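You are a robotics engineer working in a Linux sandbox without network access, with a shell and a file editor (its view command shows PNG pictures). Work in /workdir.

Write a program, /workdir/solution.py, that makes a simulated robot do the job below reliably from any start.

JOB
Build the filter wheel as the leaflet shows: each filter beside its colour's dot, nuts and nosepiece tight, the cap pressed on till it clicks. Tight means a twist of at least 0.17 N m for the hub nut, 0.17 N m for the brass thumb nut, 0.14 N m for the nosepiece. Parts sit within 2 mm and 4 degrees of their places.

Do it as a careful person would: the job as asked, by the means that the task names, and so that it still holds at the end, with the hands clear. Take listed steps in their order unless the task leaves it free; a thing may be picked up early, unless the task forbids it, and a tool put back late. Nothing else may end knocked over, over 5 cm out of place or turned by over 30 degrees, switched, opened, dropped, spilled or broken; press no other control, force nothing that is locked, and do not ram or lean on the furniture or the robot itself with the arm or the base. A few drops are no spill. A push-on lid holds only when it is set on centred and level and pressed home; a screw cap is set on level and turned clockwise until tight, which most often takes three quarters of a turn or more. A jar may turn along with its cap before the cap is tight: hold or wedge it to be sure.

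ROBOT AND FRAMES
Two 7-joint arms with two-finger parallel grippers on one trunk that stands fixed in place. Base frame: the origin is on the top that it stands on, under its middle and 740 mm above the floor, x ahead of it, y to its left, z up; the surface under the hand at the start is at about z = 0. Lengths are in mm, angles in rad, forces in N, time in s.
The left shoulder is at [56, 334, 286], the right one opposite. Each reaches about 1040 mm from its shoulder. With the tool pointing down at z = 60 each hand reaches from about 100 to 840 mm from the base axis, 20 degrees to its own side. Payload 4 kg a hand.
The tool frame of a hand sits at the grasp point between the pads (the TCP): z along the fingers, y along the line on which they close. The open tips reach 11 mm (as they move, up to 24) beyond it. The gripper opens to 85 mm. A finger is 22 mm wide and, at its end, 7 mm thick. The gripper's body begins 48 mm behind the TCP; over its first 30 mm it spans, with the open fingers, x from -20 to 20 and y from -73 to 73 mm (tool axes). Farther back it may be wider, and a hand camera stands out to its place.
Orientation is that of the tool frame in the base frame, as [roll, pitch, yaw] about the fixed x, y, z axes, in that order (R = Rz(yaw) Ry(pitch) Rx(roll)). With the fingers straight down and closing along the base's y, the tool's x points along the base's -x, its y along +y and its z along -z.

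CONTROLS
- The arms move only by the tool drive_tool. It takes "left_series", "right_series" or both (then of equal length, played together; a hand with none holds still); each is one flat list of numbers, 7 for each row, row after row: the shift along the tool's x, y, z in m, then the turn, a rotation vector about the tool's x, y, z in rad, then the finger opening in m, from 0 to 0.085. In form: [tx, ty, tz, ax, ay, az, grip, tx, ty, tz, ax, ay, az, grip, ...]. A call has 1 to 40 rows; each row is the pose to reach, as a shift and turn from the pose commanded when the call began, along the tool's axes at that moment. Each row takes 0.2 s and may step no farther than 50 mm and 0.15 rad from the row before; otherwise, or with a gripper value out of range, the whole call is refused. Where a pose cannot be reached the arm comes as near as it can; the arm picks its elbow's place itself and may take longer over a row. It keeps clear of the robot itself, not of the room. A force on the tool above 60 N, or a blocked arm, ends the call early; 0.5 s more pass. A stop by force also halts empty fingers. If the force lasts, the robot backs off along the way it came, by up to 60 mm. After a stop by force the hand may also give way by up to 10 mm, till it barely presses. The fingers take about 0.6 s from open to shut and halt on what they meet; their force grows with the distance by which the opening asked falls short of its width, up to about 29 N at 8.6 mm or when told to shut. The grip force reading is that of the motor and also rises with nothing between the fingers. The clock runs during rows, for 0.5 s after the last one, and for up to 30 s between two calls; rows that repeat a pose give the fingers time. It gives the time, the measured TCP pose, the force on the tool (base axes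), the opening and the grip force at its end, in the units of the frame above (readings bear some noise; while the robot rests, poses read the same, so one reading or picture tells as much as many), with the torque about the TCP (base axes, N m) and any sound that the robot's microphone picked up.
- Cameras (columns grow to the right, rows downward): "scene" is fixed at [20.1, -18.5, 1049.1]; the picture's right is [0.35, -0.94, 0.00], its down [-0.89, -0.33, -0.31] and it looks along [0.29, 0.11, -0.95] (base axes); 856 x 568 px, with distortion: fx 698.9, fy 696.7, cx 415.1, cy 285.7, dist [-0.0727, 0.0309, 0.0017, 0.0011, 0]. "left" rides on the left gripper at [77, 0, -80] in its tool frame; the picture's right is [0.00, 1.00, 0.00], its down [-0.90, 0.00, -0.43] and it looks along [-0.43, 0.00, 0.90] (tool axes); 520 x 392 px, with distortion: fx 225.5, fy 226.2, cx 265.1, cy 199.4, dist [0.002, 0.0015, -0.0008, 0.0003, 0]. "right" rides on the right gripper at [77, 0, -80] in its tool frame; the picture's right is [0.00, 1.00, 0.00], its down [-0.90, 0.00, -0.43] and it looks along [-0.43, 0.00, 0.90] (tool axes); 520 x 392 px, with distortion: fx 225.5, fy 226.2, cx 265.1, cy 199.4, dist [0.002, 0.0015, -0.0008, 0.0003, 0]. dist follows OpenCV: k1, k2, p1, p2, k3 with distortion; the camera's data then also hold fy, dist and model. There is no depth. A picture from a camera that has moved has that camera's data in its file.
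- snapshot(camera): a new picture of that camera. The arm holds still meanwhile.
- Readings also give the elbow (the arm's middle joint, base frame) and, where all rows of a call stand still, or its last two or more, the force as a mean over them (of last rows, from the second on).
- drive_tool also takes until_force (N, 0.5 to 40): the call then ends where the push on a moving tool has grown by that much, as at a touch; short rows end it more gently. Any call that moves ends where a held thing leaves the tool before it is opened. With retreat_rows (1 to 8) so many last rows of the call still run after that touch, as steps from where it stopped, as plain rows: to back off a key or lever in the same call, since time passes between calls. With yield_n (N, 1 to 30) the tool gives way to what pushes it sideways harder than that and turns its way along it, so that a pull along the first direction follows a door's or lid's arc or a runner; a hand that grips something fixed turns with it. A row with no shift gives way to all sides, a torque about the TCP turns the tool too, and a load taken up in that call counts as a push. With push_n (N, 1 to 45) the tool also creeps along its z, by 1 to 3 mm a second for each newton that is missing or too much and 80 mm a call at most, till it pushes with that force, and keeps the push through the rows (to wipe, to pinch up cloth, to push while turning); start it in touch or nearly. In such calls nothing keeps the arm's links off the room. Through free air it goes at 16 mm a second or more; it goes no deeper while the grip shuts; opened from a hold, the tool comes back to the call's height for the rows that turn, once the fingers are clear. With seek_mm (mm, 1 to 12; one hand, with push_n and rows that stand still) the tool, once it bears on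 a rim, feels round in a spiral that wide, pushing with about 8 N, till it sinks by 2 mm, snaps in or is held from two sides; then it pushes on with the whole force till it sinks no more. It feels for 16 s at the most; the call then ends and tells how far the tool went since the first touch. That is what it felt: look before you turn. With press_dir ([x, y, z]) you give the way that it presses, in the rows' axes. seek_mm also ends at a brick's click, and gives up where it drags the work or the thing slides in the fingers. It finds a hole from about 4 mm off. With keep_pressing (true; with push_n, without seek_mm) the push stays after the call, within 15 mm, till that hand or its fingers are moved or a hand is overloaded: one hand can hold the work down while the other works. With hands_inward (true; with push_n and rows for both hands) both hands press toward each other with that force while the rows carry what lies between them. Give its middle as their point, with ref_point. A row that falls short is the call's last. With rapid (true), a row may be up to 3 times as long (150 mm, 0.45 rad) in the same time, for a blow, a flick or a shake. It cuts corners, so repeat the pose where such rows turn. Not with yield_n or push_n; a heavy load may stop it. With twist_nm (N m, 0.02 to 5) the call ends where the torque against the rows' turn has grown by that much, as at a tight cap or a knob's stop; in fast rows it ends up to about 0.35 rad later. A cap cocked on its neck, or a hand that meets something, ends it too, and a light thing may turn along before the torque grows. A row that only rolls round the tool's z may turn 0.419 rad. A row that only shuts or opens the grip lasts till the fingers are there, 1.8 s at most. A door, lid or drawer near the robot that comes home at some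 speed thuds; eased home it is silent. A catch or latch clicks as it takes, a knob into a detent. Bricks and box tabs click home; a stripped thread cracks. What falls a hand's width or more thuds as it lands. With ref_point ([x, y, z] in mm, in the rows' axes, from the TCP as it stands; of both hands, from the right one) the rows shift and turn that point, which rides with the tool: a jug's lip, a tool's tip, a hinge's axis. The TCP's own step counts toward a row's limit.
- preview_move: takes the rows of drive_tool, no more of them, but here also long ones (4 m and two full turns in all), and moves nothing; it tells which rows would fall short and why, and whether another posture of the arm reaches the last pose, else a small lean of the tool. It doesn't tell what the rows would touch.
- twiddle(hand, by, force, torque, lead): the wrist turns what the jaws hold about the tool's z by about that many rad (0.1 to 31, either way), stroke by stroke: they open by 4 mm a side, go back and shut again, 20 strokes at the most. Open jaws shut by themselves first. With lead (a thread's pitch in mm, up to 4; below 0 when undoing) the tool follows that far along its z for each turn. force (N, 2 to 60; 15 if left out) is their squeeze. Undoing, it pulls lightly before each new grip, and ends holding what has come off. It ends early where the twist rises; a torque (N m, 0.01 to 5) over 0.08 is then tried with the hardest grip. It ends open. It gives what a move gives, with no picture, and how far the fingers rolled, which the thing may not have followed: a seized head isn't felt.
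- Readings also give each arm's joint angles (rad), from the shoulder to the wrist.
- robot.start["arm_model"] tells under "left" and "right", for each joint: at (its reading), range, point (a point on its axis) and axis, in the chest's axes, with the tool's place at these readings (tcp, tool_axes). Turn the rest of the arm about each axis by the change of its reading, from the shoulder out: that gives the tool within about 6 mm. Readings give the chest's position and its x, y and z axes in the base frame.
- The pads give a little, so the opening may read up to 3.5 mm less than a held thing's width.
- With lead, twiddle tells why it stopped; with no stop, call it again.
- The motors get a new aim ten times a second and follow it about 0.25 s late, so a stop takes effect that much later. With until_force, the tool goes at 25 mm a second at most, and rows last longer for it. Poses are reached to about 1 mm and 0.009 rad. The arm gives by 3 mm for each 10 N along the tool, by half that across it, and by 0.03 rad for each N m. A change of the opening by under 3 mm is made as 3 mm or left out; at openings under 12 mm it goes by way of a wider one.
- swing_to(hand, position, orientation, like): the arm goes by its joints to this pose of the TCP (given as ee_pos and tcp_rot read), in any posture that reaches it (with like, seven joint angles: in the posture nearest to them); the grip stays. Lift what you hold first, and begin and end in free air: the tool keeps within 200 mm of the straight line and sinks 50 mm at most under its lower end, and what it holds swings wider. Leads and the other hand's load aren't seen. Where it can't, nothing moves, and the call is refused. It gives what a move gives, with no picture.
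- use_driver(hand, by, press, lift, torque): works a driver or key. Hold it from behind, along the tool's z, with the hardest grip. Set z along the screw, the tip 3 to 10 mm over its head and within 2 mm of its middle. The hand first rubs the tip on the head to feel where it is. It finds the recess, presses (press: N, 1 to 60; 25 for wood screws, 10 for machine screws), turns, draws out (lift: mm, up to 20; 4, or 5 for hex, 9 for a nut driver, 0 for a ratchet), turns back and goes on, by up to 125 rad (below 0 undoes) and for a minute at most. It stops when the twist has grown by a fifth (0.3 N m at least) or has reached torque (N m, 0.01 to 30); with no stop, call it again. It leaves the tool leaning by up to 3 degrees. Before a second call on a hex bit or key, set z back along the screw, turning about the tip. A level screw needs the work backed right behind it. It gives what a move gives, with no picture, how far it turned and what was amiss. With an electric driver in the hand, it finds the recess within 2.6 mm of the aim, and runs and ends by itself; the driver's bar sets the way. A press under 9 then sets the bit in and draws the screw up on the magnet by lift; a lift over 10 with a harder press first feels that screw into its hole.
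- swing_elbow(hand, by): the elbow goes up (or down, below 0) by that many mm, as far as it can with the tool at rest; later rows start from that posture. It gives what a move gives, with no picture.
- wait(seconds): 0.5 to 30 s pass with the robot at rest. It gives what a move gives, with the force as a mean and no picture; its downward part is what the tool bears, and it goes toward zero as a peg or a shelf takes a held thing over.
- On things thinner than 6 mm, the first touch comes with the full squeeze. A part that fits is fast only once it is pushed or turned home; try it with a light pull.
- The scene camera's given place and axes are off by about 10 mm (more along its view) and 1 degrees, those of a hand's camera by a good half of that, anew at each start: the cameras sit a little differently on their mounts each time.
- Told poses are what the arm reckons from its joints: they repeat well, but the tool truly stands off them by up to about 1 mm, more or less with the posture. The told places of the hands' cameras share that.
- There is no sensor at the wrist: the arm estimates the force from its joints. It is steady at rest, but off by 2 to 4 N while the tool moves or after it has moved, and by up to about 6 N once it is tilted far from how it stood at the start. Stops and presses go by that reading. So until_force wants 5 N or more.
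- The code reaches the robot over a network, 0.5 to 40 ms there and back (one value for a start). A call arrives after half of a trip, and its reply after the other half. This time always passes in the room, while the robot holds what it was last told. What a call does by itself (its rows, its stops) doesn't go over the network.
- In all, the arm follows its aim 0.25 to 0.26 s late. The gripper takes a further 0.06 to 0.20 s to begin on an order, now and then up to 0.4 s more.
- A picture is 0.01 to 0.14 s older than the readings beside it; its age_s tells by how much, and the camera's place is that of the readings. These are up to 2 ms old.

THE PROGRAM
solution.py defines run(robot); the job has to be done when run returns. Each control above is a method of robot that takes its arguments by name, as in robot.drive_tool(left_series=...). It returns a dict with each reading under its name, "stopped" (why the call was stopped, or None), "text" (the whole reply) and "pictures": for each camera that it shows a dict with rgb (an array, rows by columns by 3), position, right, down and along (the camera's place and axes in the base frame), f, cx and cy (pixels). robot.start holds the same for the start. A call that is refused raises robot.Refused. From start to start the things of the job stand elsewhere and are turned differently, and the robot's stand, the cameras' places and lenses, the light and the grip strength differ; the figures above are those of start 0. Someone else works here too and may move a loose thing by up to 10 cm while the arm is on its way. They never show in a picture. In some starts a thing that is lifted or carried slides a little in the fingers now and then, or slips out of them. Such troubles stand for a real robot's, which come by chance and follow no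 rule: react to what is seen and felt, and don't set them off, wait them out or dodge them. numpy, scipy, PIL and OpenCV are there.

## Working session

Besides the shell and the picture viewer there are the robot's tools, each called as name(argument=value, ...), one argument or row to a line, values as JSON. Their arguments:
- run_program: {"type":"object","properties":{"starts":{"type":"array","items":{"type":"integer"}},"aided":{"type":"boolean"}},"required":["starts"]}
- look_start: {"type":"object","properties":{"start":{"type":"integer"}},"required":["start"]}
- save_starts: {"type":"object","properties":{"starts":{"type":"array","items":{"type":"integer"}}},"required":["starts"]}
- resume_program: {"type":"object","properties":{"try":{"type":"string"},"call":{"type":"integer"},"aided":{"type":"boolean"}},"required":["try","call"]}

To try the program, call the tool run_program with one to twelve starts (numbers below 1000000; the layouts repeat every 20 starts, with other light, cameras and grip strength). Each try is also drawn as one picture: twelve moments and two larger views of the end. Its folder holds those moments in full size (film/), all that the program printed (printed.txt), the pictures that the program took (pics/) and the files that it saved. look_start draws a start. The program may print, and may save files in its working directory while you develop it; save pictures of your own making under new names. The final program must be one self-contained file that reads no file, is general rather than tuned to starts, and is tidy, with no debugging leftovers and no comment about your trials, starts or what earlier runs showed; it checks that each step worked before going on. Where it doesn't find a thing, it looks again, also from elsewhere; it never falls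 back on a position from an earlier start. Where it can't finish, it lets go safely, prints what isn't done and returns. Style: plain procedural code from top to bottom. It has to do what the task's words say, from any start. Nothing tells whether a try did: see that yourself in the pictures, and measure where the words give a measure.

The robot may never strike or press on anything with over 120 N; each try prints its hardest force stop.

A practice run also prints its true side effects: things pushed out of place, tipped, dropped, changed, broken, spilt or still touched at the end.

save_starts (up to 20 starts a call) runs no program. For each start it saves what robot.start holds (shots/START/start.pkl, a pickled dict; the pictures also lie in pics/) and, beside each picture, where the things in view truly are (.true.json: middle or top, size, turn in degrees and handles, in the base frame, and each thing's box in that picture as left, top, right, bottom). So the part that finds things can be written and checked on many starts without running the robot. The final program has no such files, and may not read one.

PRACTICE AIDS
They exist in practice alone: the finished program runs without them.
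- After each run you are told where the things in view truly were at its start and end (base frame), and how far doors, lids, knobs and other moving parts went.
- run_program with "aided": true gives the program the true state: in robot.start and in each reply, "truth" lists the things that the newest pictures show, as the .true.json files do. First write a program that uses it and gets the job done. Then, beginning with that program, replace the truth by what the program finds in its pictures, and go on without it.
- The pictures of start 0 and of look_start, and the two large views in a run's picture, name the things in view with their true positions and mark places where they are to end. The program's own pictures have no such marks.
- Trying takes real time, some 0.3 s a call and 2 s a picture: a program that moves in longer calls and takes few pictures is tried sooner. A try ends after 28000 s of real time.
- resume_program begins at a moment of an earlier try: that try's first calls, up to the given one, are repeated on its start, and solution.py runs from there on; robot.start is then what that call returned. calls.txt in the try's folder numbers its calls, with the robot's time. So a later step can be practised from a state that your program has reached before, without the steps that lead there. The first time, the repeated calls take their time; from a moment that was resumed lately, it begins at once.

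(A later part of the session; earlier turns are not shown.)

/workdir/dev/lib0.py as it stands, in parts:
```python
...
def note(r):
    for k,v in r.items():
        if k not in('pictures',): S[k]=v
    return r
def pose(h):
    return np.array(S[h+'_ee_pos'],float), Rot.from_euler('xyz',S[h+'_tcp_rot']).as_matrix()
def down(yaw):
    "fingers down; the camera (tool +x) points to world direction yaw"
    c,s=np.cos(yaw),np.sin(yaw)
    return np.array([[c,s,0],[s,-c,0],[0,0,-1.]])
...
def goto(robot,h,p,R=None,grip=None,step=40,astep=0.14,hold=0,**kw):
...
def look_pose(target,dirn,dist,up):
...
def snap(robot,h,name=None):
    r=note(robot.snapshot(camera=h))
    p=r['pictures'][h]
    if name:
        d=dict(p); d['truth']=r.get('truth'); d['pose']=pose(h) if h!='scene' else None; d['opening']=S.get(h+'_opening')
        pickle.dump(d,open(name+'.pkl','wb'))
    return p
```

View /workdir/v/a.png

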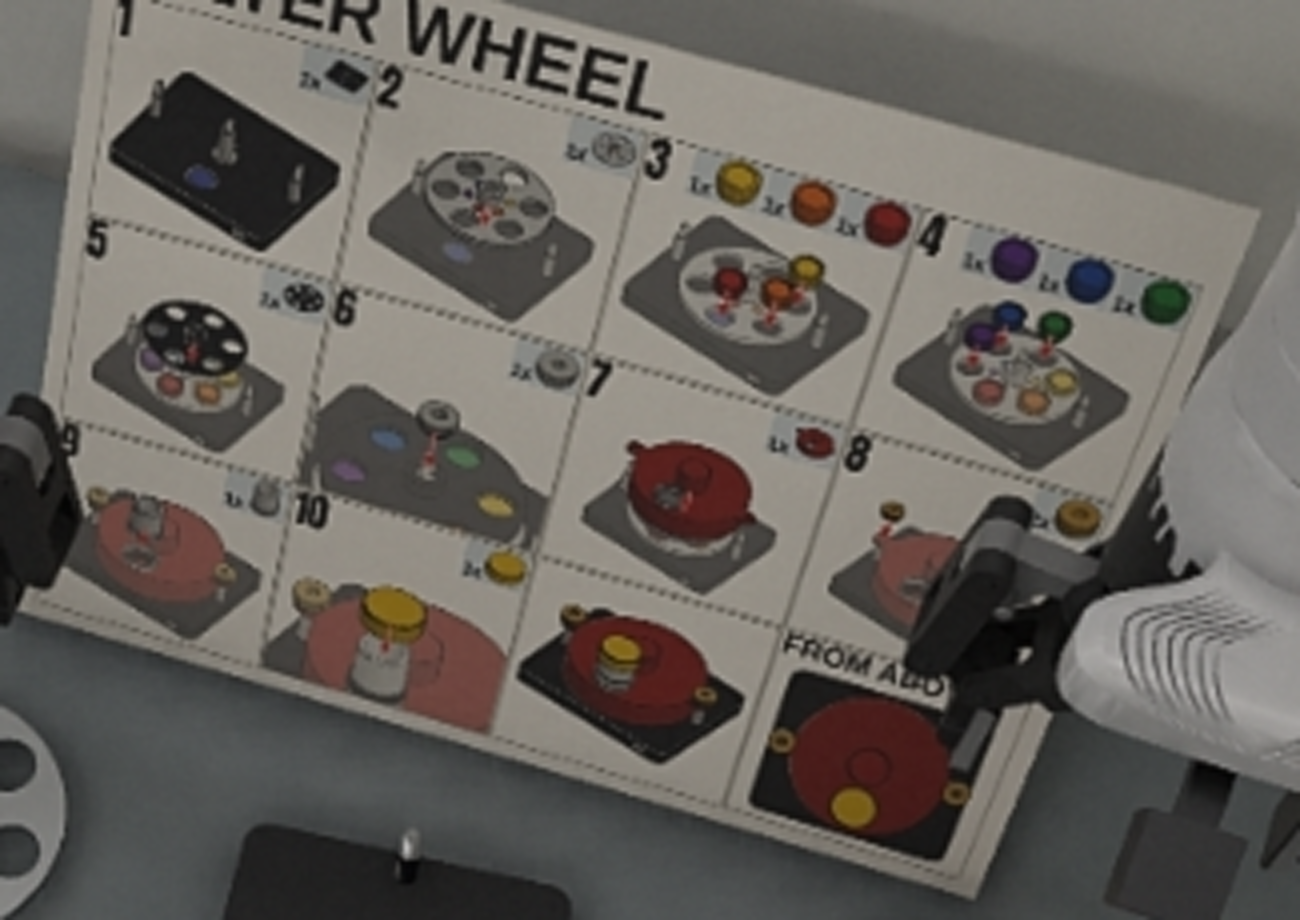

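```bash
cd /workdir && cat > dev/e1.py <<'EOF'
def run(robot):
    note(robot.start)
    print(robot.start.keys()); print(robot.start['truth'])
    goto(robot,'right',[350,-400,340])
    p,R=look_pose([620,76,130],[0.8,0,-0.6],280,[-1,0,-1]); 
    r=goto(robot,'left',p,R); print(r['text']); print(r.keys())
    snap(robot,'left','l0')
    snap(robot,'scene','s0')
    k=0
    for (x,z) in [(655,200),(617,125),(580,50)]:
        for y in ([210,120,30,-60] if z!=125 else [-60,30,120,210]):
            p,R=look_pose([x,y,z],[0.8,0,-0.6],150,[-1,0,-1]); 
            r=goto(robot,'left',p,R); print(k,p,r['stopped'],r['left_ee_pos'])
            snap(robot,'left',f'leaf{k}');k+=1
EOF
cat dev/lib0.py dev/e1.py > solution.py
```

```text
(no output)
```

run_program(
  starts=[0],
  aided=true,
)

```text
start 0: the program ran to its end; ended at 23 s after 28 calls; force stops 0; side effects: none; picture: runs/002_start0/film.png
truly, at the start (base frame, mm): drive base middle [413.0, 75.0, 31.0], turned 7.0 degrees; filter carousel middle [448.0, 281.0, 9.0], turned -66.0 degrees; red filter middle [105.0, 217.0, 8.0], turned 18.0 degrees; orange filter middle [331.0, 207.0, 8.0], turned 76.0 degrees; yellow filter middle [300.0, 408.0, 8.0], turned -97.0 degrees; green filter middle [216.0, 222.0, 8.0], turned -153.0 degrees; blue filter middle [233.0, 335.0, 8.0], turned 31.0 degrees; purple filter middle [301.0, 276.0, 8.0], turned 107.0 degrees; black keeper plate middle [228.0, -321.0, 7.0], turned 101.0 degrees; red wheel cover middle [455.0, -143.0, 24.0], turned -87.0 degrees; hub nut middle [169.0, -148.0, 6.0], turned -63.0 degrees; brass thumb nut middle [317.0, -145.0, 6.0], turned -57.0 degrees; brass thumb nut middle [360.0, -242.0, 6.0], turned 9.0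 degrees; nosepiece middle [403.0, 454.0, 20.0], turned 169.0 degrees; yellow dust cap middle [348.0, -317.0, 7.0], turned -149.0 degrees; filter wheel leaflet middle [652.0, 76.0, 133.0], turned -88.0 degrees
truly, at the end (base frame, mm): drive base middle [413.0, 75.0, 31.0], turned 7.0 degrees; filter carousel middle [448.0, 281.0, 9.0], turned -66.0 degrees; red filter middle [105.0, 217.0, 8.0], turned 18.0 degrees; orange filter middle [331.0, 207.0, 8.0], turned 76.0 degrees; green filter middle [216.0, 222.0, 8.0], turned -153.0 degrees; blue filter middle [233.0, 335.0, 8.0], turned 31.0 degrees; purple filter middle [301.0, 276.0, 8.0], turned 107.0 degrees; black keeper plate middle [228.0, -321.0, 7.0], turned 101.0 degrees; red wheel cover middle [455.0, -143.0, 24.0], turned -87.0 degrees; hub nut middle [169.0, -148.0, 6.0], turned -63.0 degrees; brass thumb nut middle [317.0, -145.0, 6.0], turned -57.0 degrees; brass thumb nut middle [360.0, -242.0, 6.0], turned 9.0 degrees; yellow dust cap middle [348.0, -317.0, 7.0], turned -149.0 degrees; filter wheel leaflet middle [652.0, 76.0, 133.0], turned -88.0 degrees
_z': [0.0, 12.0]}, {'name': 'nosepiece', 'centre': [403.0, 454.0, 20.0], 'size': [36.0, 36.0, 40.0], 'yaw': 169.0, 'tilt': 0, 'foot_top_z': [0.0, 40.0]}, {'name': 'yellow dust cap', 'centre': [348.0, -317.0, 7.0], 'size': [38.0, 38.0, 14.0], 'yaw': -149.0, 'tilt': 0, 'foot_top_z': [0.0, 14.0]}, {'name': 'filter wheel leaflet', 'centre': [652.0, 76.0, 133.0], 'size': [420.0, 193.0, 265.0], 'yaw': -88.0, 'tilt': 0, 'foot_top_z': [0.0, 265.0]}]
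time_s: 5.4
left_ee_pos: [501.3, 75.3, 262.8]
left_tcp_rot: [3.14, 0.48, 3.136]
left_wrist_force: [-0.2, 0.3, 0.6]
left_wrist_torque: [-0.14, -0.05, -0.17]
left_opening: 85.1
left_gripper_force: 0.0
left_joint angles: [-0.084, 0.55, -1.187, 1.768, 1.061, 1.103, 1.674]
left_elbow: [273.0, 357.0, 647.9]
right_ee_pos: [350.0, -399.9, 340.1]
right_tcp_rot: [3.142, 0.0, -3.142]
right_wrist_force: [1.3, 0.1, 0.0]
right_wrist_torque: [-0.07, 0.29, -0.06]
right_opening: 85.1
right_gripper_force: 0.0
right_joint angles: [-1.63, 0.283, -1.695, 1.752, 0.283, 1.431, 3.032]
right_elbow: [41.2, -439.9, 692.0]
left joints allow a turn about the tool's z of: [1.571, -5.236]
chest position: [0.2, -0.1, 285.7]
chest axes: [[1.0, -0.0001, 0.0], [0.0001, 1.0, 0.0], [0.0, 0.0, 1.0]]
dict_keys(['stopped', 'text', 'time_s', 'left_ee_pos', 'left_tcp_rot', 'left_wrist_force', 'left_wrist_torque', 'left_opening', 'left_gripper_force', 'left_joint angles', 'left_elbow', 'right_ee_pos', 'right_tcp_rot', 'right_wrist_force', 'right_wrist_torque', 'right_opening', 'right_gripper_force', 'right_joint angles', 'right_elbow', "left joints allow a turn about the tool's z of", 'chest position', 'chest axes', 'truth', 'pictures'])
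0 [640.31407513 210.         254.81554917] None [639.9, 210.1, 255.4]
1 [640.31407513 120.         254.81554917] None [640.3, 121.9, 255.4]
2 [640.31407513  30.         254.81554917] None [640.5, 28.9, 254.6]
3 [640.31407513 -60.         254.81554917] None [639.6, -59.0, 254.5]
4 [602.31407513 -60.         179.81554917] None [602.2, -60.2, 180.5]
5 [602.31407513  30.         179.81554917] None [602.6, 28.0, 178.1]
6 [602.31407513 120.         179.81554917] None [602.5, 121.2, 180.9]
7 [602.31407513 210.         179.81554917] None [601.5, 209.9, 180.1]
8 [565.31407513 210.         104.81554917] None [566.1, 210.7, 105.4]
9 [565.31407513 120.         104.81554917] None [565.8, 119.4, 103.5]
10 [565.31407513  30.         104.81554917] None [564.9, 29.7, 105.2]
11 [565.31407513 -60.         104.81554917] None [564.8, -60.0, 105.4]
```

```bash
cd /workdir; ls runs/002_start0 runs/002_start0/pics | head -70; cat runs/002_start0/calls.txt | head; cat > dev/mont.py <<'EOF'
import sys,pickle,cv2,numpy as np
def load(f):
    if f.endswith('.pkl'): return pickle.load(open(f,'rb'))['rgb'][:,:,::-1].copy()
    return cv2.imread(f)
out,cols,scale=sys.argv[1],int(sys.argv[2]),float(sys.argv[3]); rot='rot' in sys.argv[4:]
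ims=[load(f) for f in sys.argv[4:] if f!='rot']
if rot: ims=[i[::-1,::-1] for i in ims]
ims=[cv2.resize(i,None,fx=scale,fy=scale,interpolation=cv2.INTER_CUBIC if scale>=1 else cv2.INTER_AREA) for i in ims]
h=max(i.shape[0] for i in ims);w=max(i.shape[1] for i in ims)
M=np.zeros((h*((len(ims)+cols-1)//cols),w*cols,3),np.uint8)
for k,i in enumerate(ims): M[k//cols*h:k//cols*h+i.shape[0],k%cols*w:k%cols*w+i.shape[1]]=i
cv2.imwrite(out,M)
EOF
R=runs/002_start0; python3 dev/mont.py v/a.png 3 1.1 rot $R/leaf{0,1,2,7,6,5,8,9,10}.pkl
```

```text
runs/002_start0:
calls.txt
film
film.png
l0.pkl
leaf0.pkl
leaf1.pkl
leaf10.pkl
leaf11.pkl
leaf2.pkl
leaf3.pkl
leaf4.pkl
leaf5.pkl
leaf6.pkl
leaf7.pkl
leaf8.pkl
leaf9.pkl
pics
printed.txt
s0.pkl
solution.py

runs/002_start0/pics:
000_left.json
000_left.png
000_right.json
000_right.png
000_scene.json
000_scene.png
004_left.json
004_left.png
005_scene.json
005_scene.png
007_left.json
007_left.png
009_left.json
009_left.png
012_left.json
012_left.png
014_left.json
014_left.png
016_left.json
016_left.png
018_left.json
018_left.png
021_left.json
021_left.png
023_left.json
023_left.png
025_left.json
025_left.png
027_left.json
027_left.png
030_left.json
030_left.png
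032_left.json
032_left.png
1 3.5 s drive_tool
2 5.4 s drive_tool
3 5.4 s snapshot
4 5.4 s snapshot
5 7.7 s drive_tool
6 7.8 s snapshot
7 9.7 s drive_tool
8 9.7 s snapshot
9 10.8 s drive_tool
10 10.8 s snapshot
```

View /workdir/v/a.png

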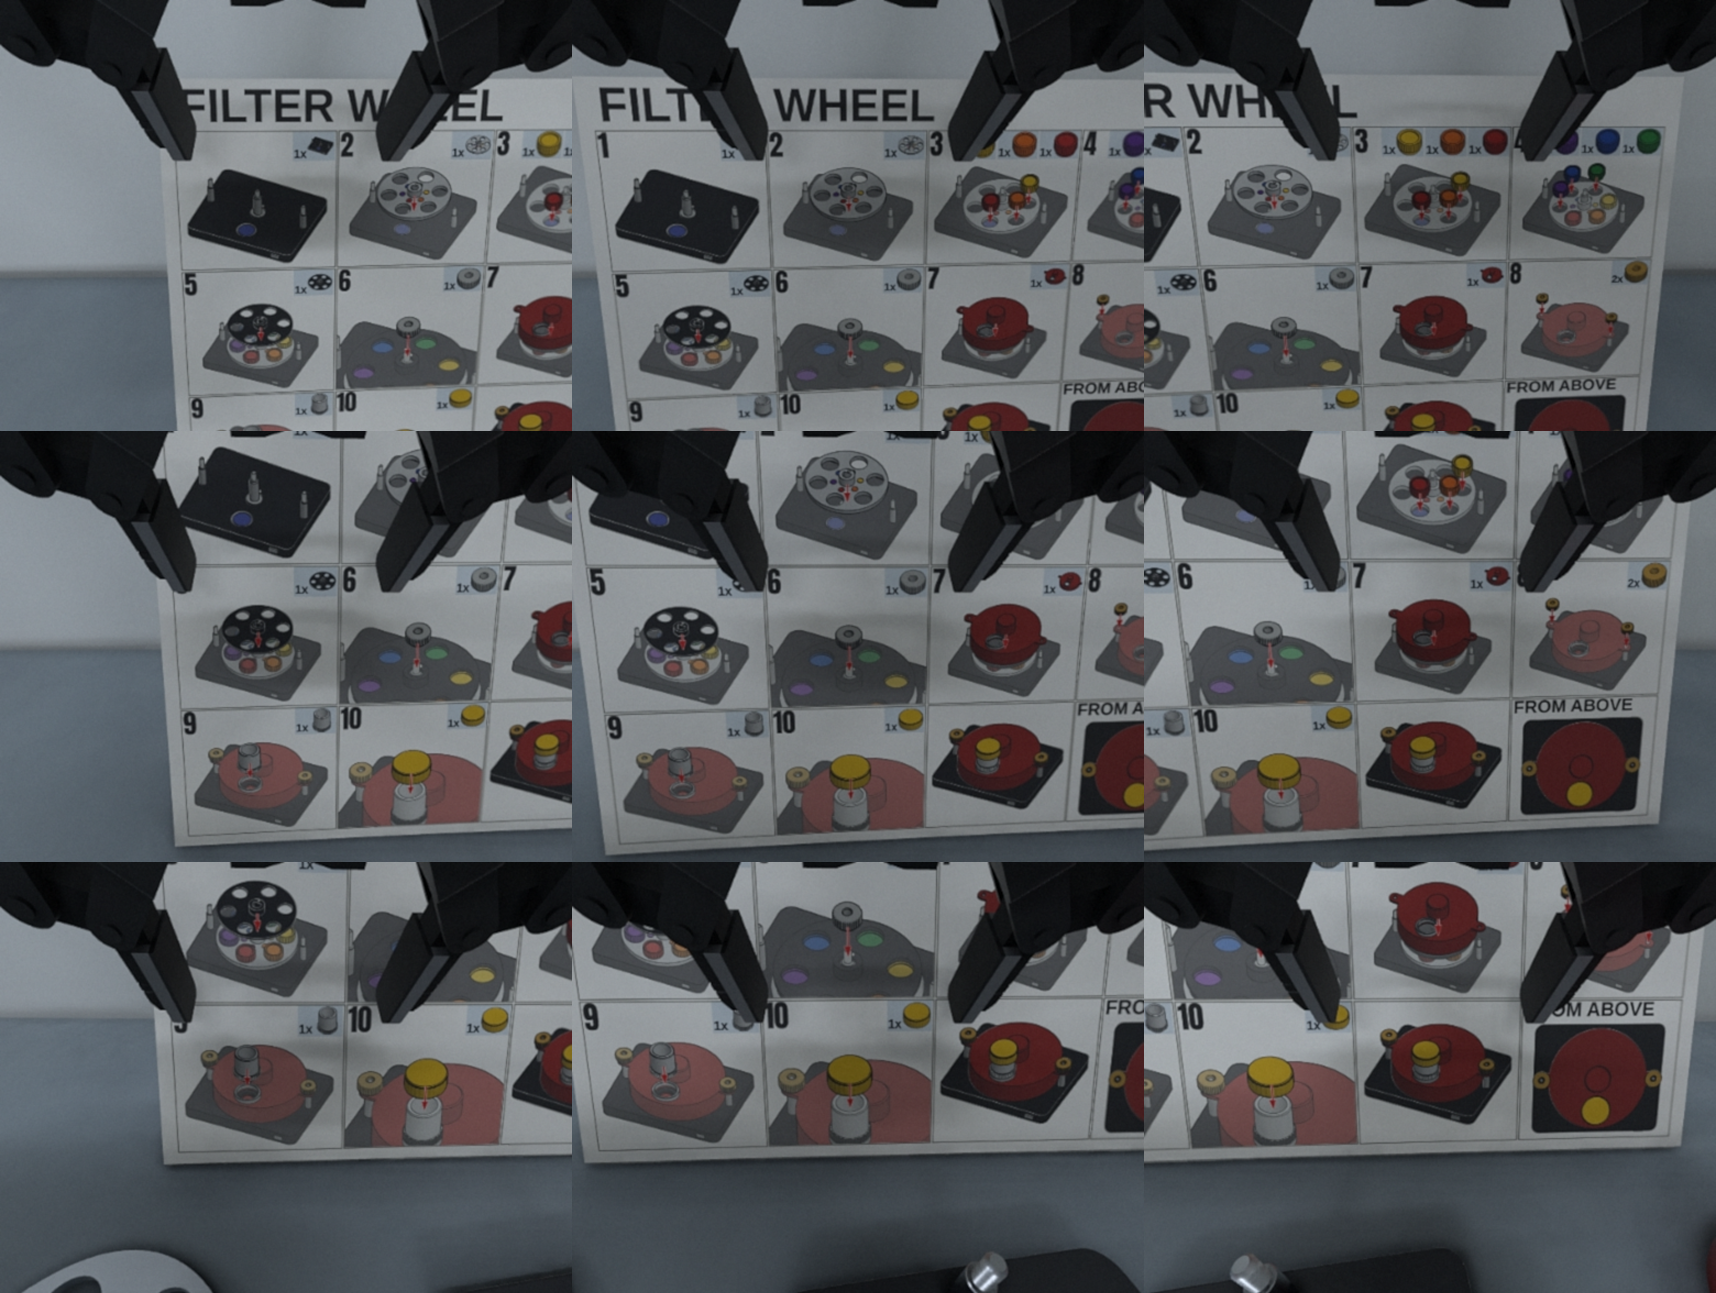

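```bash
cd /workdir; python3 -c "
import cv2,numpy as np,pickle
L=lambda k:pickle.load(open(f'runs/002_start0/leaf{k}.pkl','rb'))['rgb'][::-1,::-1,::-1]
cs=[L(7)[0:125,160:310],L(6)[0:125,175:325],L(5)[0:125,180:330],L(8)[0:125,160:310],L(9)[0:125,170:320],L(10)[0:125,190:340]]
cs=[cv2.convertScaleAbs(cv2.resize(np.ascontiguousarray(c),None,fx=3.6,fy=3.6,interpolation=cv2.INTER_CUBIC),alpha=1.7) for c in cs]
cv2.imwrite('v/a.png',np.vstack([np.hstack(cs[:3]),np.hstack(cs[3:])]))
"
cat > dev/e2.py <<'EOF'
def run(robot):
    note(robot.start)
    T={}
    for t in robot.start['truth']: T[t['name']]=t
    goto(robot,'right',[350,-400,340])
    def views(h,name,c,tag,dists):
        for k,(dirn,up,dist) in enumerate(dists):
            p,R=look_pose(c,dirn,dist,up)
            p0,_=pose(h)
            if k==0:
                goto(robot,h,[p0[0],p0[1],max(p0[2],170)])
                goto(robot,h,[p[0],p[1],max(p[2],170)],R)
            r=goto(robot,h,p,R,hold=3); print(tag,k,p.round(),r['stopped'],r[h+'_ee_pos'])
            snap(robot,h,f'{tag}{k}')
    std=lambda d:[([0.43,0,-0.9],[-1,0,0],d),([0,0,-1],[-1,0,0],d),([0.8,0,-0.6],[-1,0,-1],d)]
    views('left','',[413,75,40],'base',std(150)+[([0,-0.8,-0.6],[0,1,-1],150),([0,-0.93,-0.35],[0,1,-1],150)])
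    views('left','',[448,281,10],'car',std(140))
    views('left','',[403,454,25],'nose',std(135))
    views('left','',[331,207,10],'filt',std(130))
    goto(robot,'left',[350,400,300],down(np.pi))
    views('right','',[455,-143,40],'cover',std(150))
    views('right','',[317,-145,10],'brass',std(130))
    views('right','',[348,-317,10],'cap',std(130))
    views('right','',[228,-321,10],'keep',std(135)[:2]+[([0,0.8,-0.6],[0,-1,-1],135)])
    views('right','',[169,-148,10],'hub',[([0,0.43,-0.9],[0,-1,0],130)])
EOF
cat dev/lib0.py dev/e2.py > solution.py
```

```text
(no output)
```

View /workdir/v/a.png

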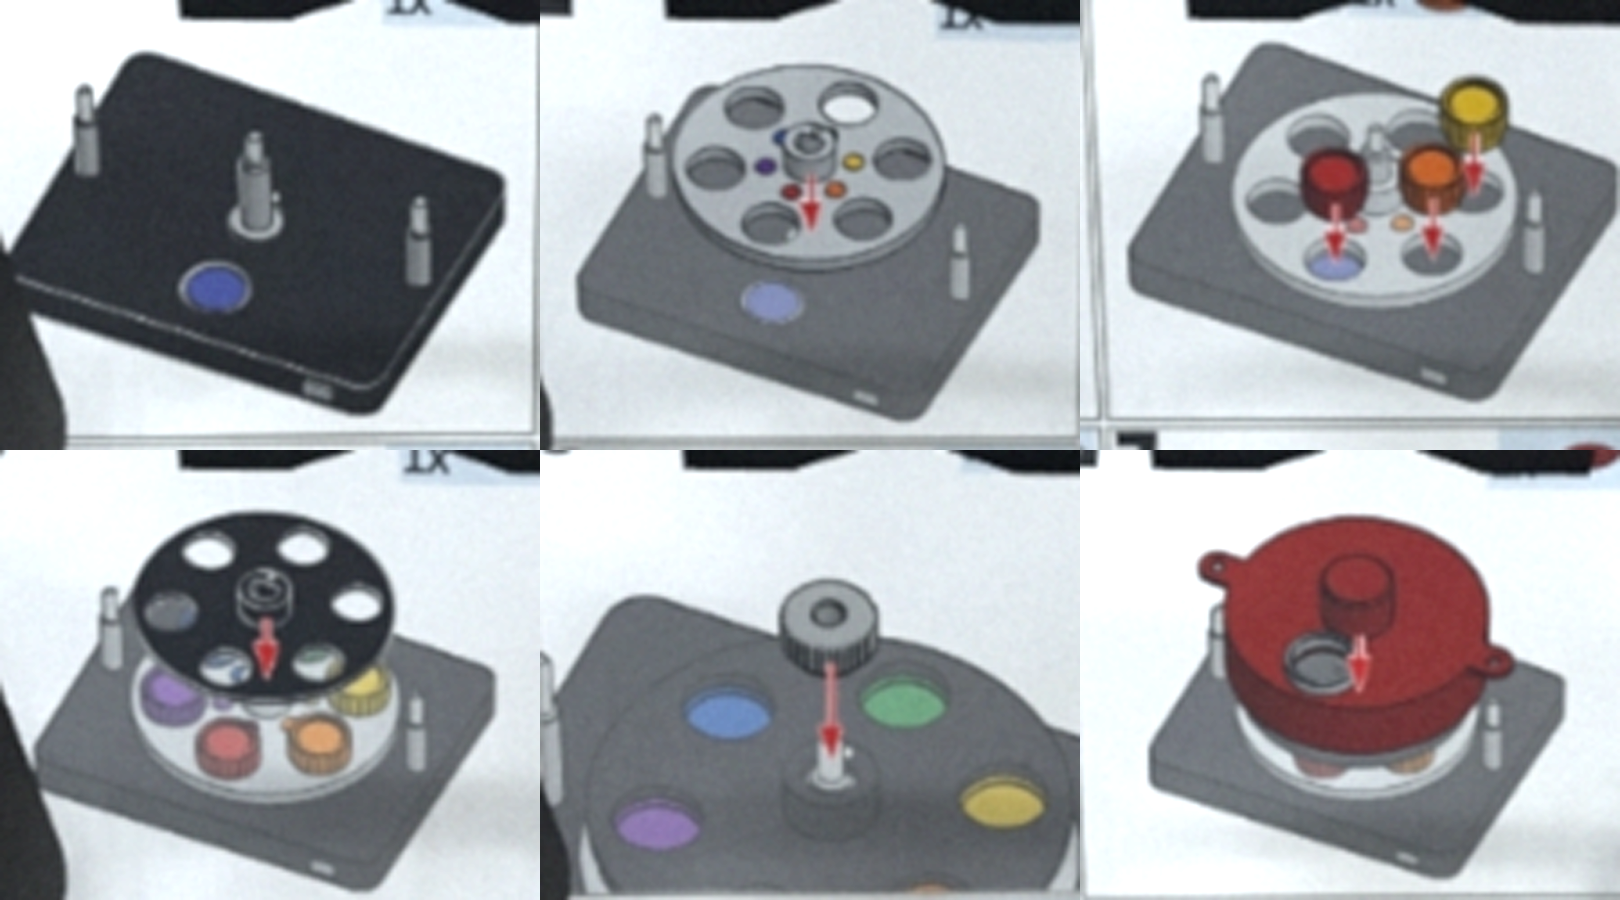

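run_program(
  starts=[0],
  aided=true,
)

```text
start 0: the program ran to its end; ended at 94 s after 74 calls; force stops 0; side effects: none; picture: runs/003_start0/film.png
truly, at the start (base frame, mm): drive base middle [413.0, 75.0, 31.0], turned 7.0 degrees; filter carousel middle [448.0, 281.0, 9.0], turned -66.0 degrees; red filter middle [105.0, 217.0, 8.0], turned 18.0 degrees; orange filter middle [331.0, 207.0, 8.0], turned 76.0 degrees; yellow filter middle [300.0, 408.0, 8.0], turned -97.0 degrees; green filter middle [216.0, 222.0, 8.0], turned -153.0 degrees; blue filter middle [233.0, 335.0, 8.0], turned 31.0 degrees; purple filter middle [301.0, 276.0, 8.0], turned 107.0 degrees; black keeper plate middle [228.0, -321.0, 7.0], turned 101.0 degrees; red wheel cover middle [455.0, -143.0, 24.0], turned -87.0 degrees; hub nut middle [169.0, -148.0, 6.0], turned -63.0 degrees; brass thumb nut middle [317.0, -145.0, 6.0], turned -57.0 degrees; brass thumb nut middle [360.0, -242.0, 6.0], turned 9.0 degrees; nosepiece middle [403.0, 454.0, 20.0], turned 169.0 degrees; yellow dust cap middle [348.0, -317.0, 7.0], turned -149.0 degrees; filter wheel leaflet middle [652.0, 76.0, 133.0], turned -88.0 degrees
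truly, at the end (base frame, mm): drive base middle [413.0, 75.0, 31.0], turned 7.0 degrees; filter carousel middle [448.0, 281.0, 9.0], turned -66.0 degrees; red filter middle [105.0, 217.0, 8.0], turned 18.0 degrees; orange filter middle [331.0, 207.0, 8.0], turned 76.0 degrees; yellow filter middle [300.0, 408.0, 8.0], turned -97.0 degrees; green filter middle [216.0, 222.0, 8.0], turned -153.0 degrees; blue filter middle [233.0, 335.0, 8.0], turned 31.0 degrees; purple filter middle [301.0, 276.0, 8.0], turned 107.0 degrees; black keeper plate middle [228.0, -321.0, 7.0], turned 101.0 degrees; red wheel cover middle [455.0, -143.0, 24.0], turned -87.0 degrees; hub nut middle [169.0, -148.0, 6.0], turned -63.0 degrees; brass thumb nut middle [317.0, -145.0, 6.0], turned -57.0 degrees; nosepiece middle [403.0, 454.0, 20.0], turned 169.0 degrees; yellow dust cap middle [348.0, -317.0, 7.0], turned -149.0 degrees
base 0 [425.  75.  95.] None [425.1, 75.2, 95.4]
base 1 [448.  75.  85.] None [448.4, 74.6, 85.2]
base 2 [398.  75.  95.] None [398.6, 75.3, 94.6]
base 3 [413.  90.  95.] None [413.0, 89.4, 95.2]
base 4 [413. 104.  89.] None [413.1, 104.7, 88.3]
car 0 [465. 281.  56.] None [465.2, 280.3, 56.4]
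car 1 [483. 281.  45.] None [482.5, 280.2, 44.5]
car 2 [441. 281.  59.] None [441.6, 281.4, 59.2]
nose 0 [422. 454.  67.] None [421.4, 453.4, 67.5]
nose 1 [438. 454.  55.] None [438.1, 454.0, 54.3]
nose 2 [400. 454.  71.] None [402.2, 455.1, 71.1]
filt 0 [352. 207.  47.] None [352.2, 206.7, 47.2]
filt 1 [366. 207.  35.] None [366.3, 207.3, 34.2]
filt 2 [332. 207.  53.] None [340.1, 207.2, 49.0]
cover 0 [ 467. -143.   95.] None [467.5, -142.7, 95.3]
cover 1 [ 490. -143.   85.] None [489.5, -143.3, 85.2]
cover 2 [ 440. -143.   95.] None [441.2, -143.3, 94.9]
brass 0 [ 338. -145.   47.] None [337.5, -145.3, 47.1]
brass 1 [ 352. -145.   35.] None [352.2, -145.5, 34.5]
brass 2 [ 318. -145.   53.] None [321.5, -144.7, 51.8]
cap 0 [ 369. -317.   47.] stopped in row 2 (right hand): the arm was blocked (upper arm on something outside); the commanded pose is now the measured one [343.9, -223.4, 169.4]
cap 1 [ 383. -317.   35.] stopped in row 2 (right hand): the arm was blocked (upper arm on something outside); the commanded pose is now the measured one [348.1, -228.8, 166.2]
cap 2 [ 349. -317.   53.] stopped in row 3 (right hand): the arm was blocked (upper arm on something outside); the commanded pose is now the measured one [353.7, -266.6, 124.6]
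keep 0 [ 247. -321.   52.] stopped in row 3 (right hand): the arm was blocked (upper arm on something outside); the commanded pose is now the measured one [321.5, -284.5, 140.2]
keep 1 [ 263. -321.   40.] stopped in row 2 (right hand): the arm was blocked (upper arm on something outside); the commanded pose is now the measured one [322.2, -288.5, 140.9]
keep 2 [ 228. -324.   56.] None [318.3, -289.7, 137.1]
hub 0 [ 169. -127.   47.] None [168.9, -126.3, 47.5]
```

View /workdir/runs/003_start0/film.png

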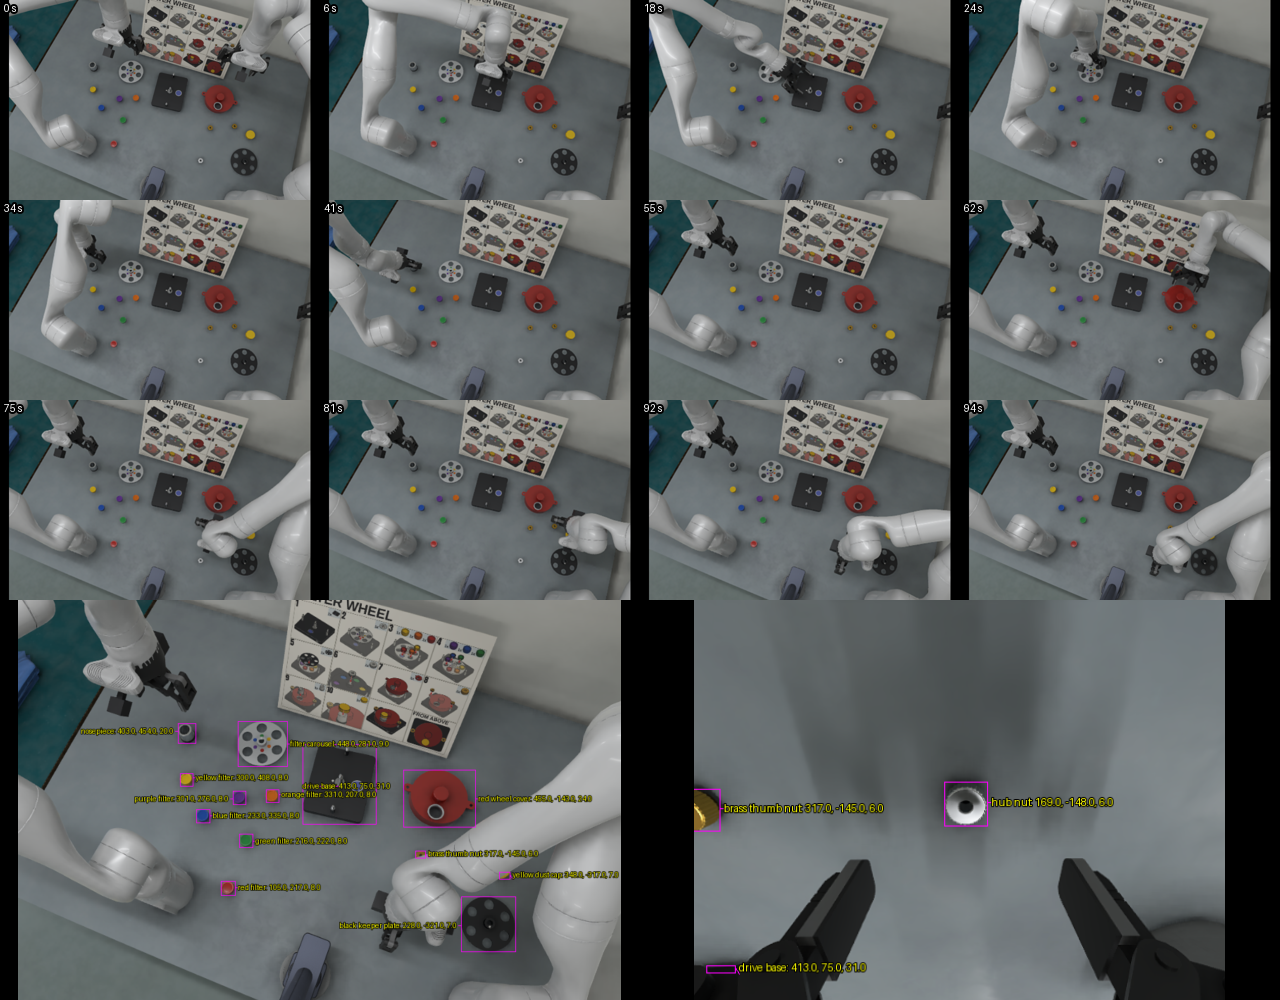

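```bash
cd /workdir; R=runs/003_start0; python3 dev/mont.py v/a.png 3 1.1 $R/base{0,1,2,3,4}.pkl $R/car{0,1,2}.pkl $R/nose0.pkl
```

```text
(no output)
```

View /workdir/v/a.png

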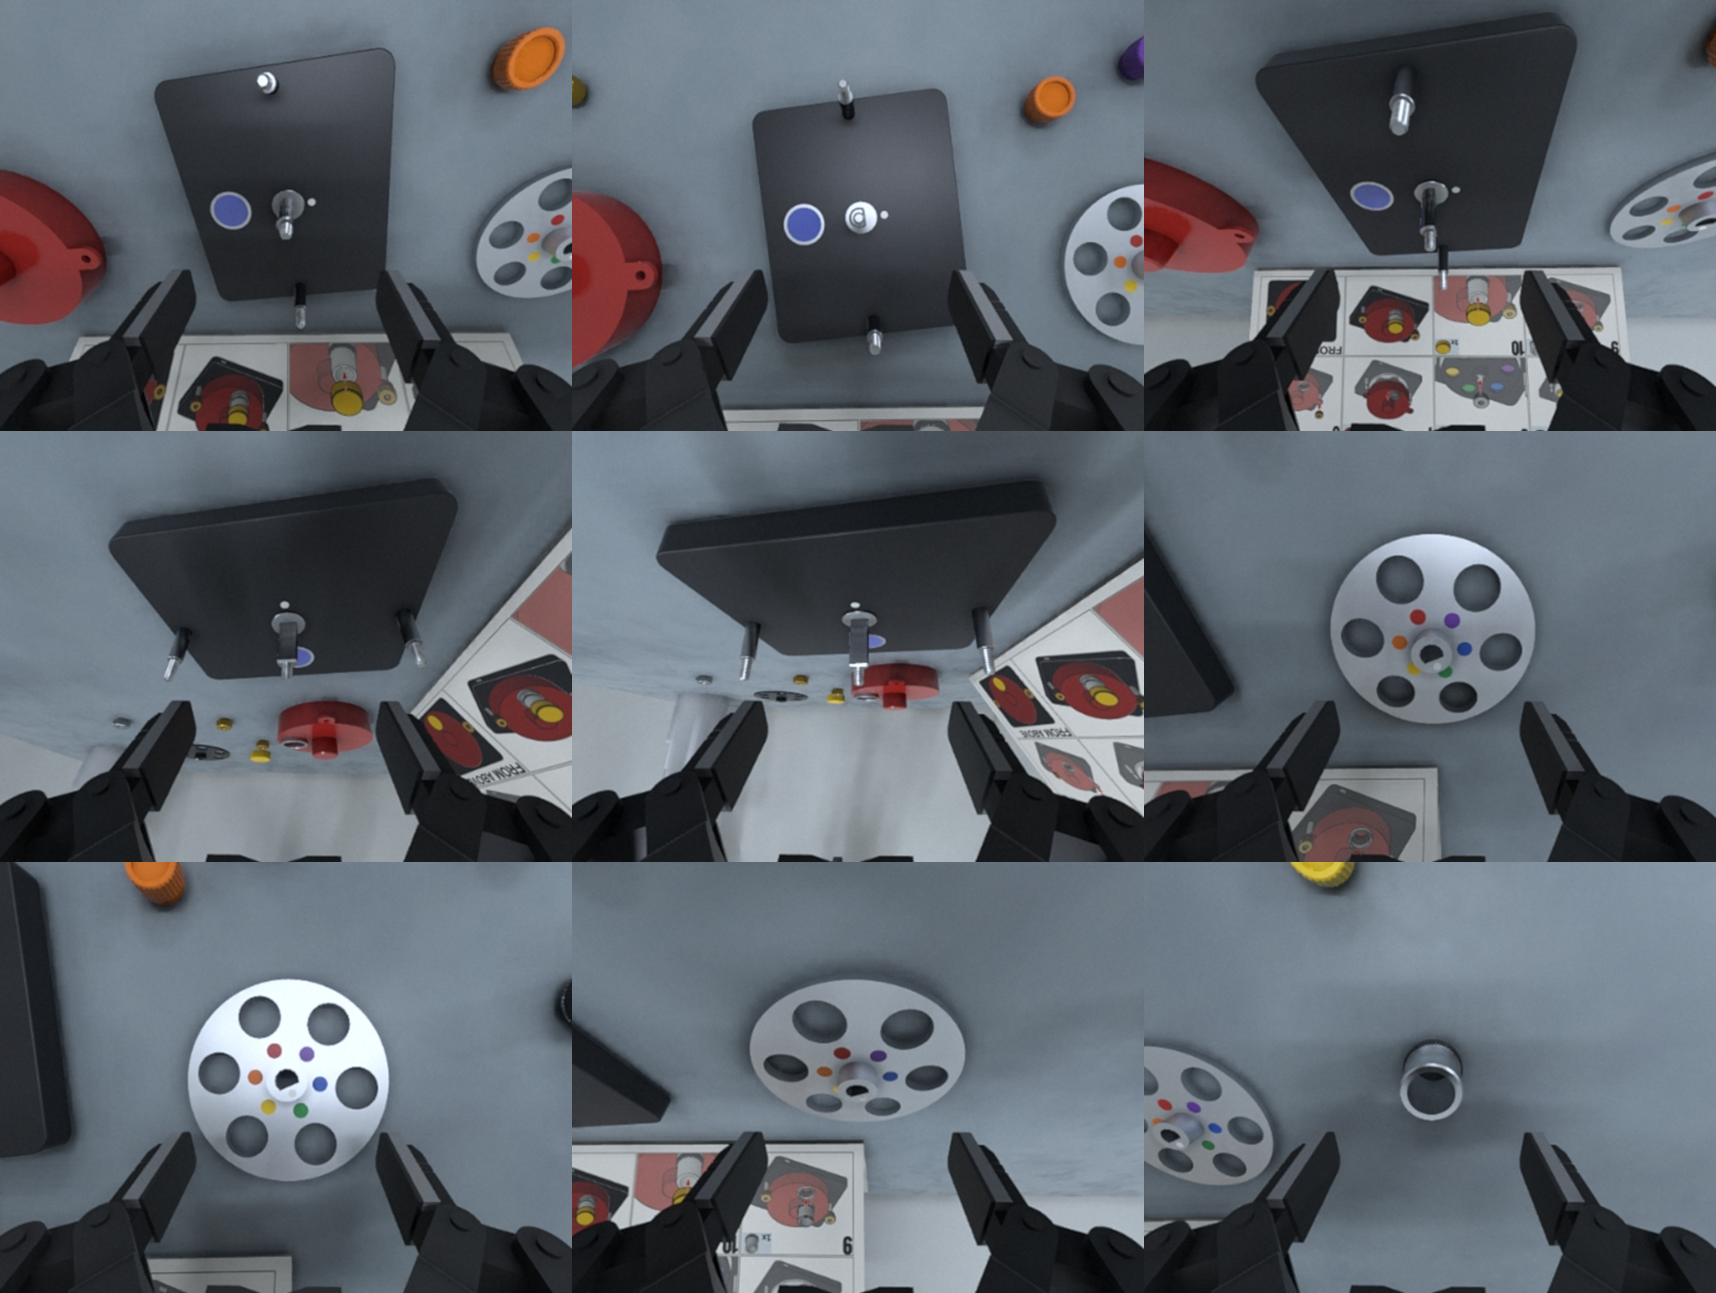

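```bash
cd /workdir; R=runs/003_start0; python3 dev/mont.py v/a.png 3 1.1 $R/nose{1,2}.pkl $R/filt0.pkl $R/cover{0,1,2}.pkl $R/brass{0,2}.pkl $R/keep1.pkl; cat $R/calls.txt | tail -30; ls $R/film
```

```text
45 64.7 s drive_tool
46 64.7 s snapshot
47 65.8 s drive_tool
48 67.1 s drive_tool
49 69.0 s drive_tool
50 69.0 s snapshot
51 71.0 s drive_tool
52 71.0 s snapshot
53 74.5 s drive_tool
54 74.5 s snapshot
55 75.7 s drive_tool
56 77.1 s drive_tool
57 77.9 s drive_tool
58 77.9 s snapshot
59 78.8 s drive_tool
60 78.8 s snapshot
61 81.0 s drive_tool
62 81.0 s snapshot
63 83.0 s drive_tool
64 83.8 s drive_tool
65 84.8 s drive_tool
66 84.8 s snapshot
67 86.5 s drive_tool
68 86.5 s snapshot
69 87.3 s drive_tool
70 87.3 s snapshot
71 89.0 s drive_tool
72 91.9 s drive_tool
73 93.8 s drive_tool
74 93.8 s snapshot
00_0s.png
01_6s.png
02_18s.png
03_24s.png
04_34s.png
05_41s.png
06_55s.png
07_62s.png
08_75s.png
09_81s.png
10_92s.png
11_94s.png
```

View /workdir/v/a.png

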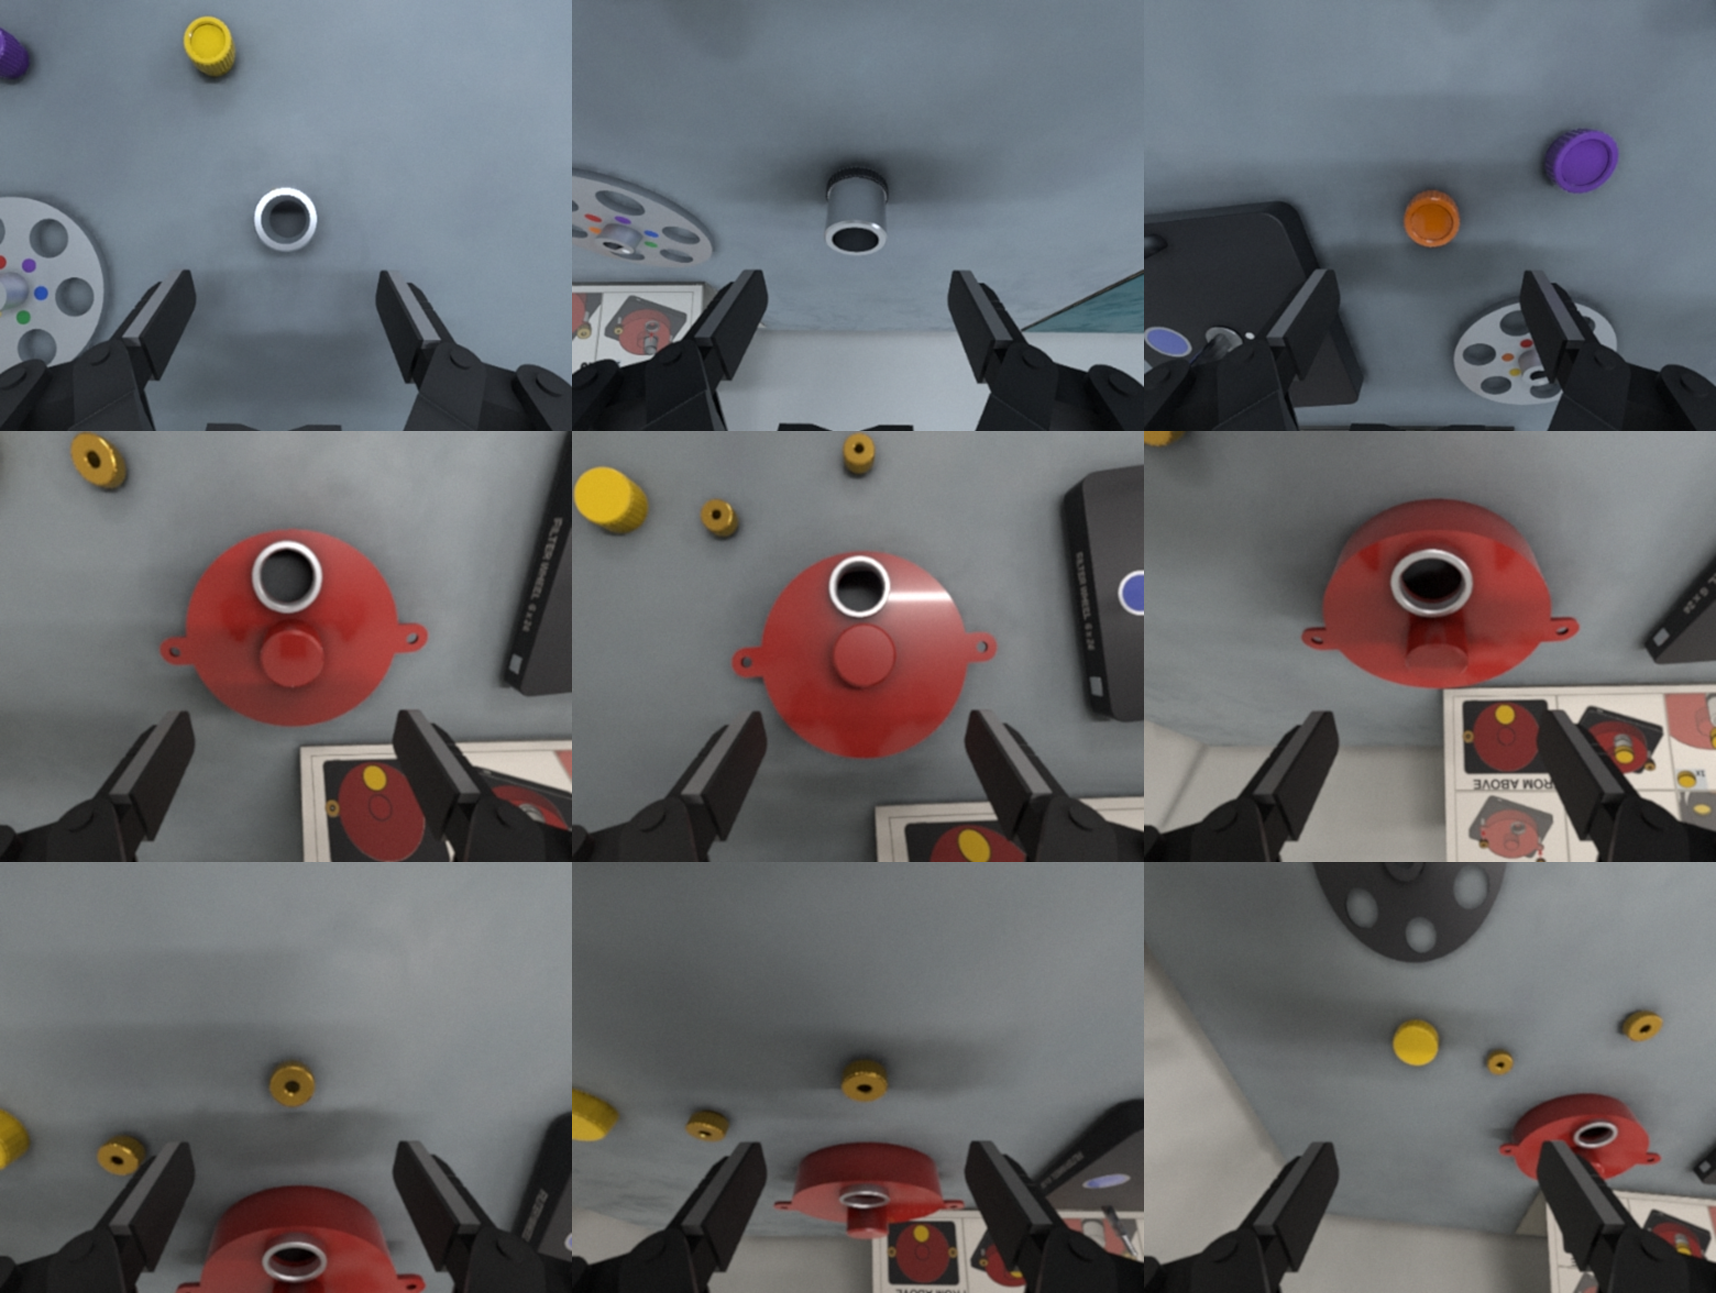

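```bash
cd /workdir; cat > dev/ortho.py <<'EOF'
import cv2,numpy as np,pickle,sys
def proj(p,X):
    d=X-p['position']; x=d@p['right']; y=d@p['down']; z=d@p['along']
    z=np.where(z>1,z,np.nan); x=x/z;y=y/z;k1,k2,p1,p2,k3=p['dist']; r=x*x+y*y
    g=1+k1*r+k2*r*r
    return np.stack([p['cx']+p['f']*(x*g+2*p1*x*y+p2*(r+2*x*x)),p['cy']+p['fy']*(y*g+p1*(r+2*y*y)+2*p2*x*y)],-1)
out=[]
for s in [0,1,2,4,5,8,9,11,15,17,13,14]:
    d=pickle.load(open(f'shots/{s}/start.pkl','rb')); p=d['pictures']['scene']
    xs=np.arange(950,-250,-4.);ys=np.arange(900,-900,-4.)
    X=np.stack(list(np.meshgrid(xs,ys,indexing='ij'))+[np.zeros((len(xs),len(ys)))],-1)
    uv=np.nan_to_num(proj(p,X),nan=-9).astype(np.float32)
    im=cv2.remap(p['rgb'][:,:,::-1].copy(),uv[...,0],uv[...,1],cv2.INTER_LINEAR)
    for y in (-500,-600,-700,-800,0,600): c=int((900-y)/4); im[::4,c]=(0,255,255)
    for x in (0,700,800): c=int((950-x)/4); im[c,::4]=(0,255,255)
    cv2.putText(im,str(s),(5,20),0,0.7,(255,255,255),2)
    out.append(im)
cv2.imwrite('v/a.png',np.vstack([np.hstack(out[i:i+3]) for i in range(0,12,3)]))
EOF
python3 dev/ortho.py
```

```text
(no output)
```

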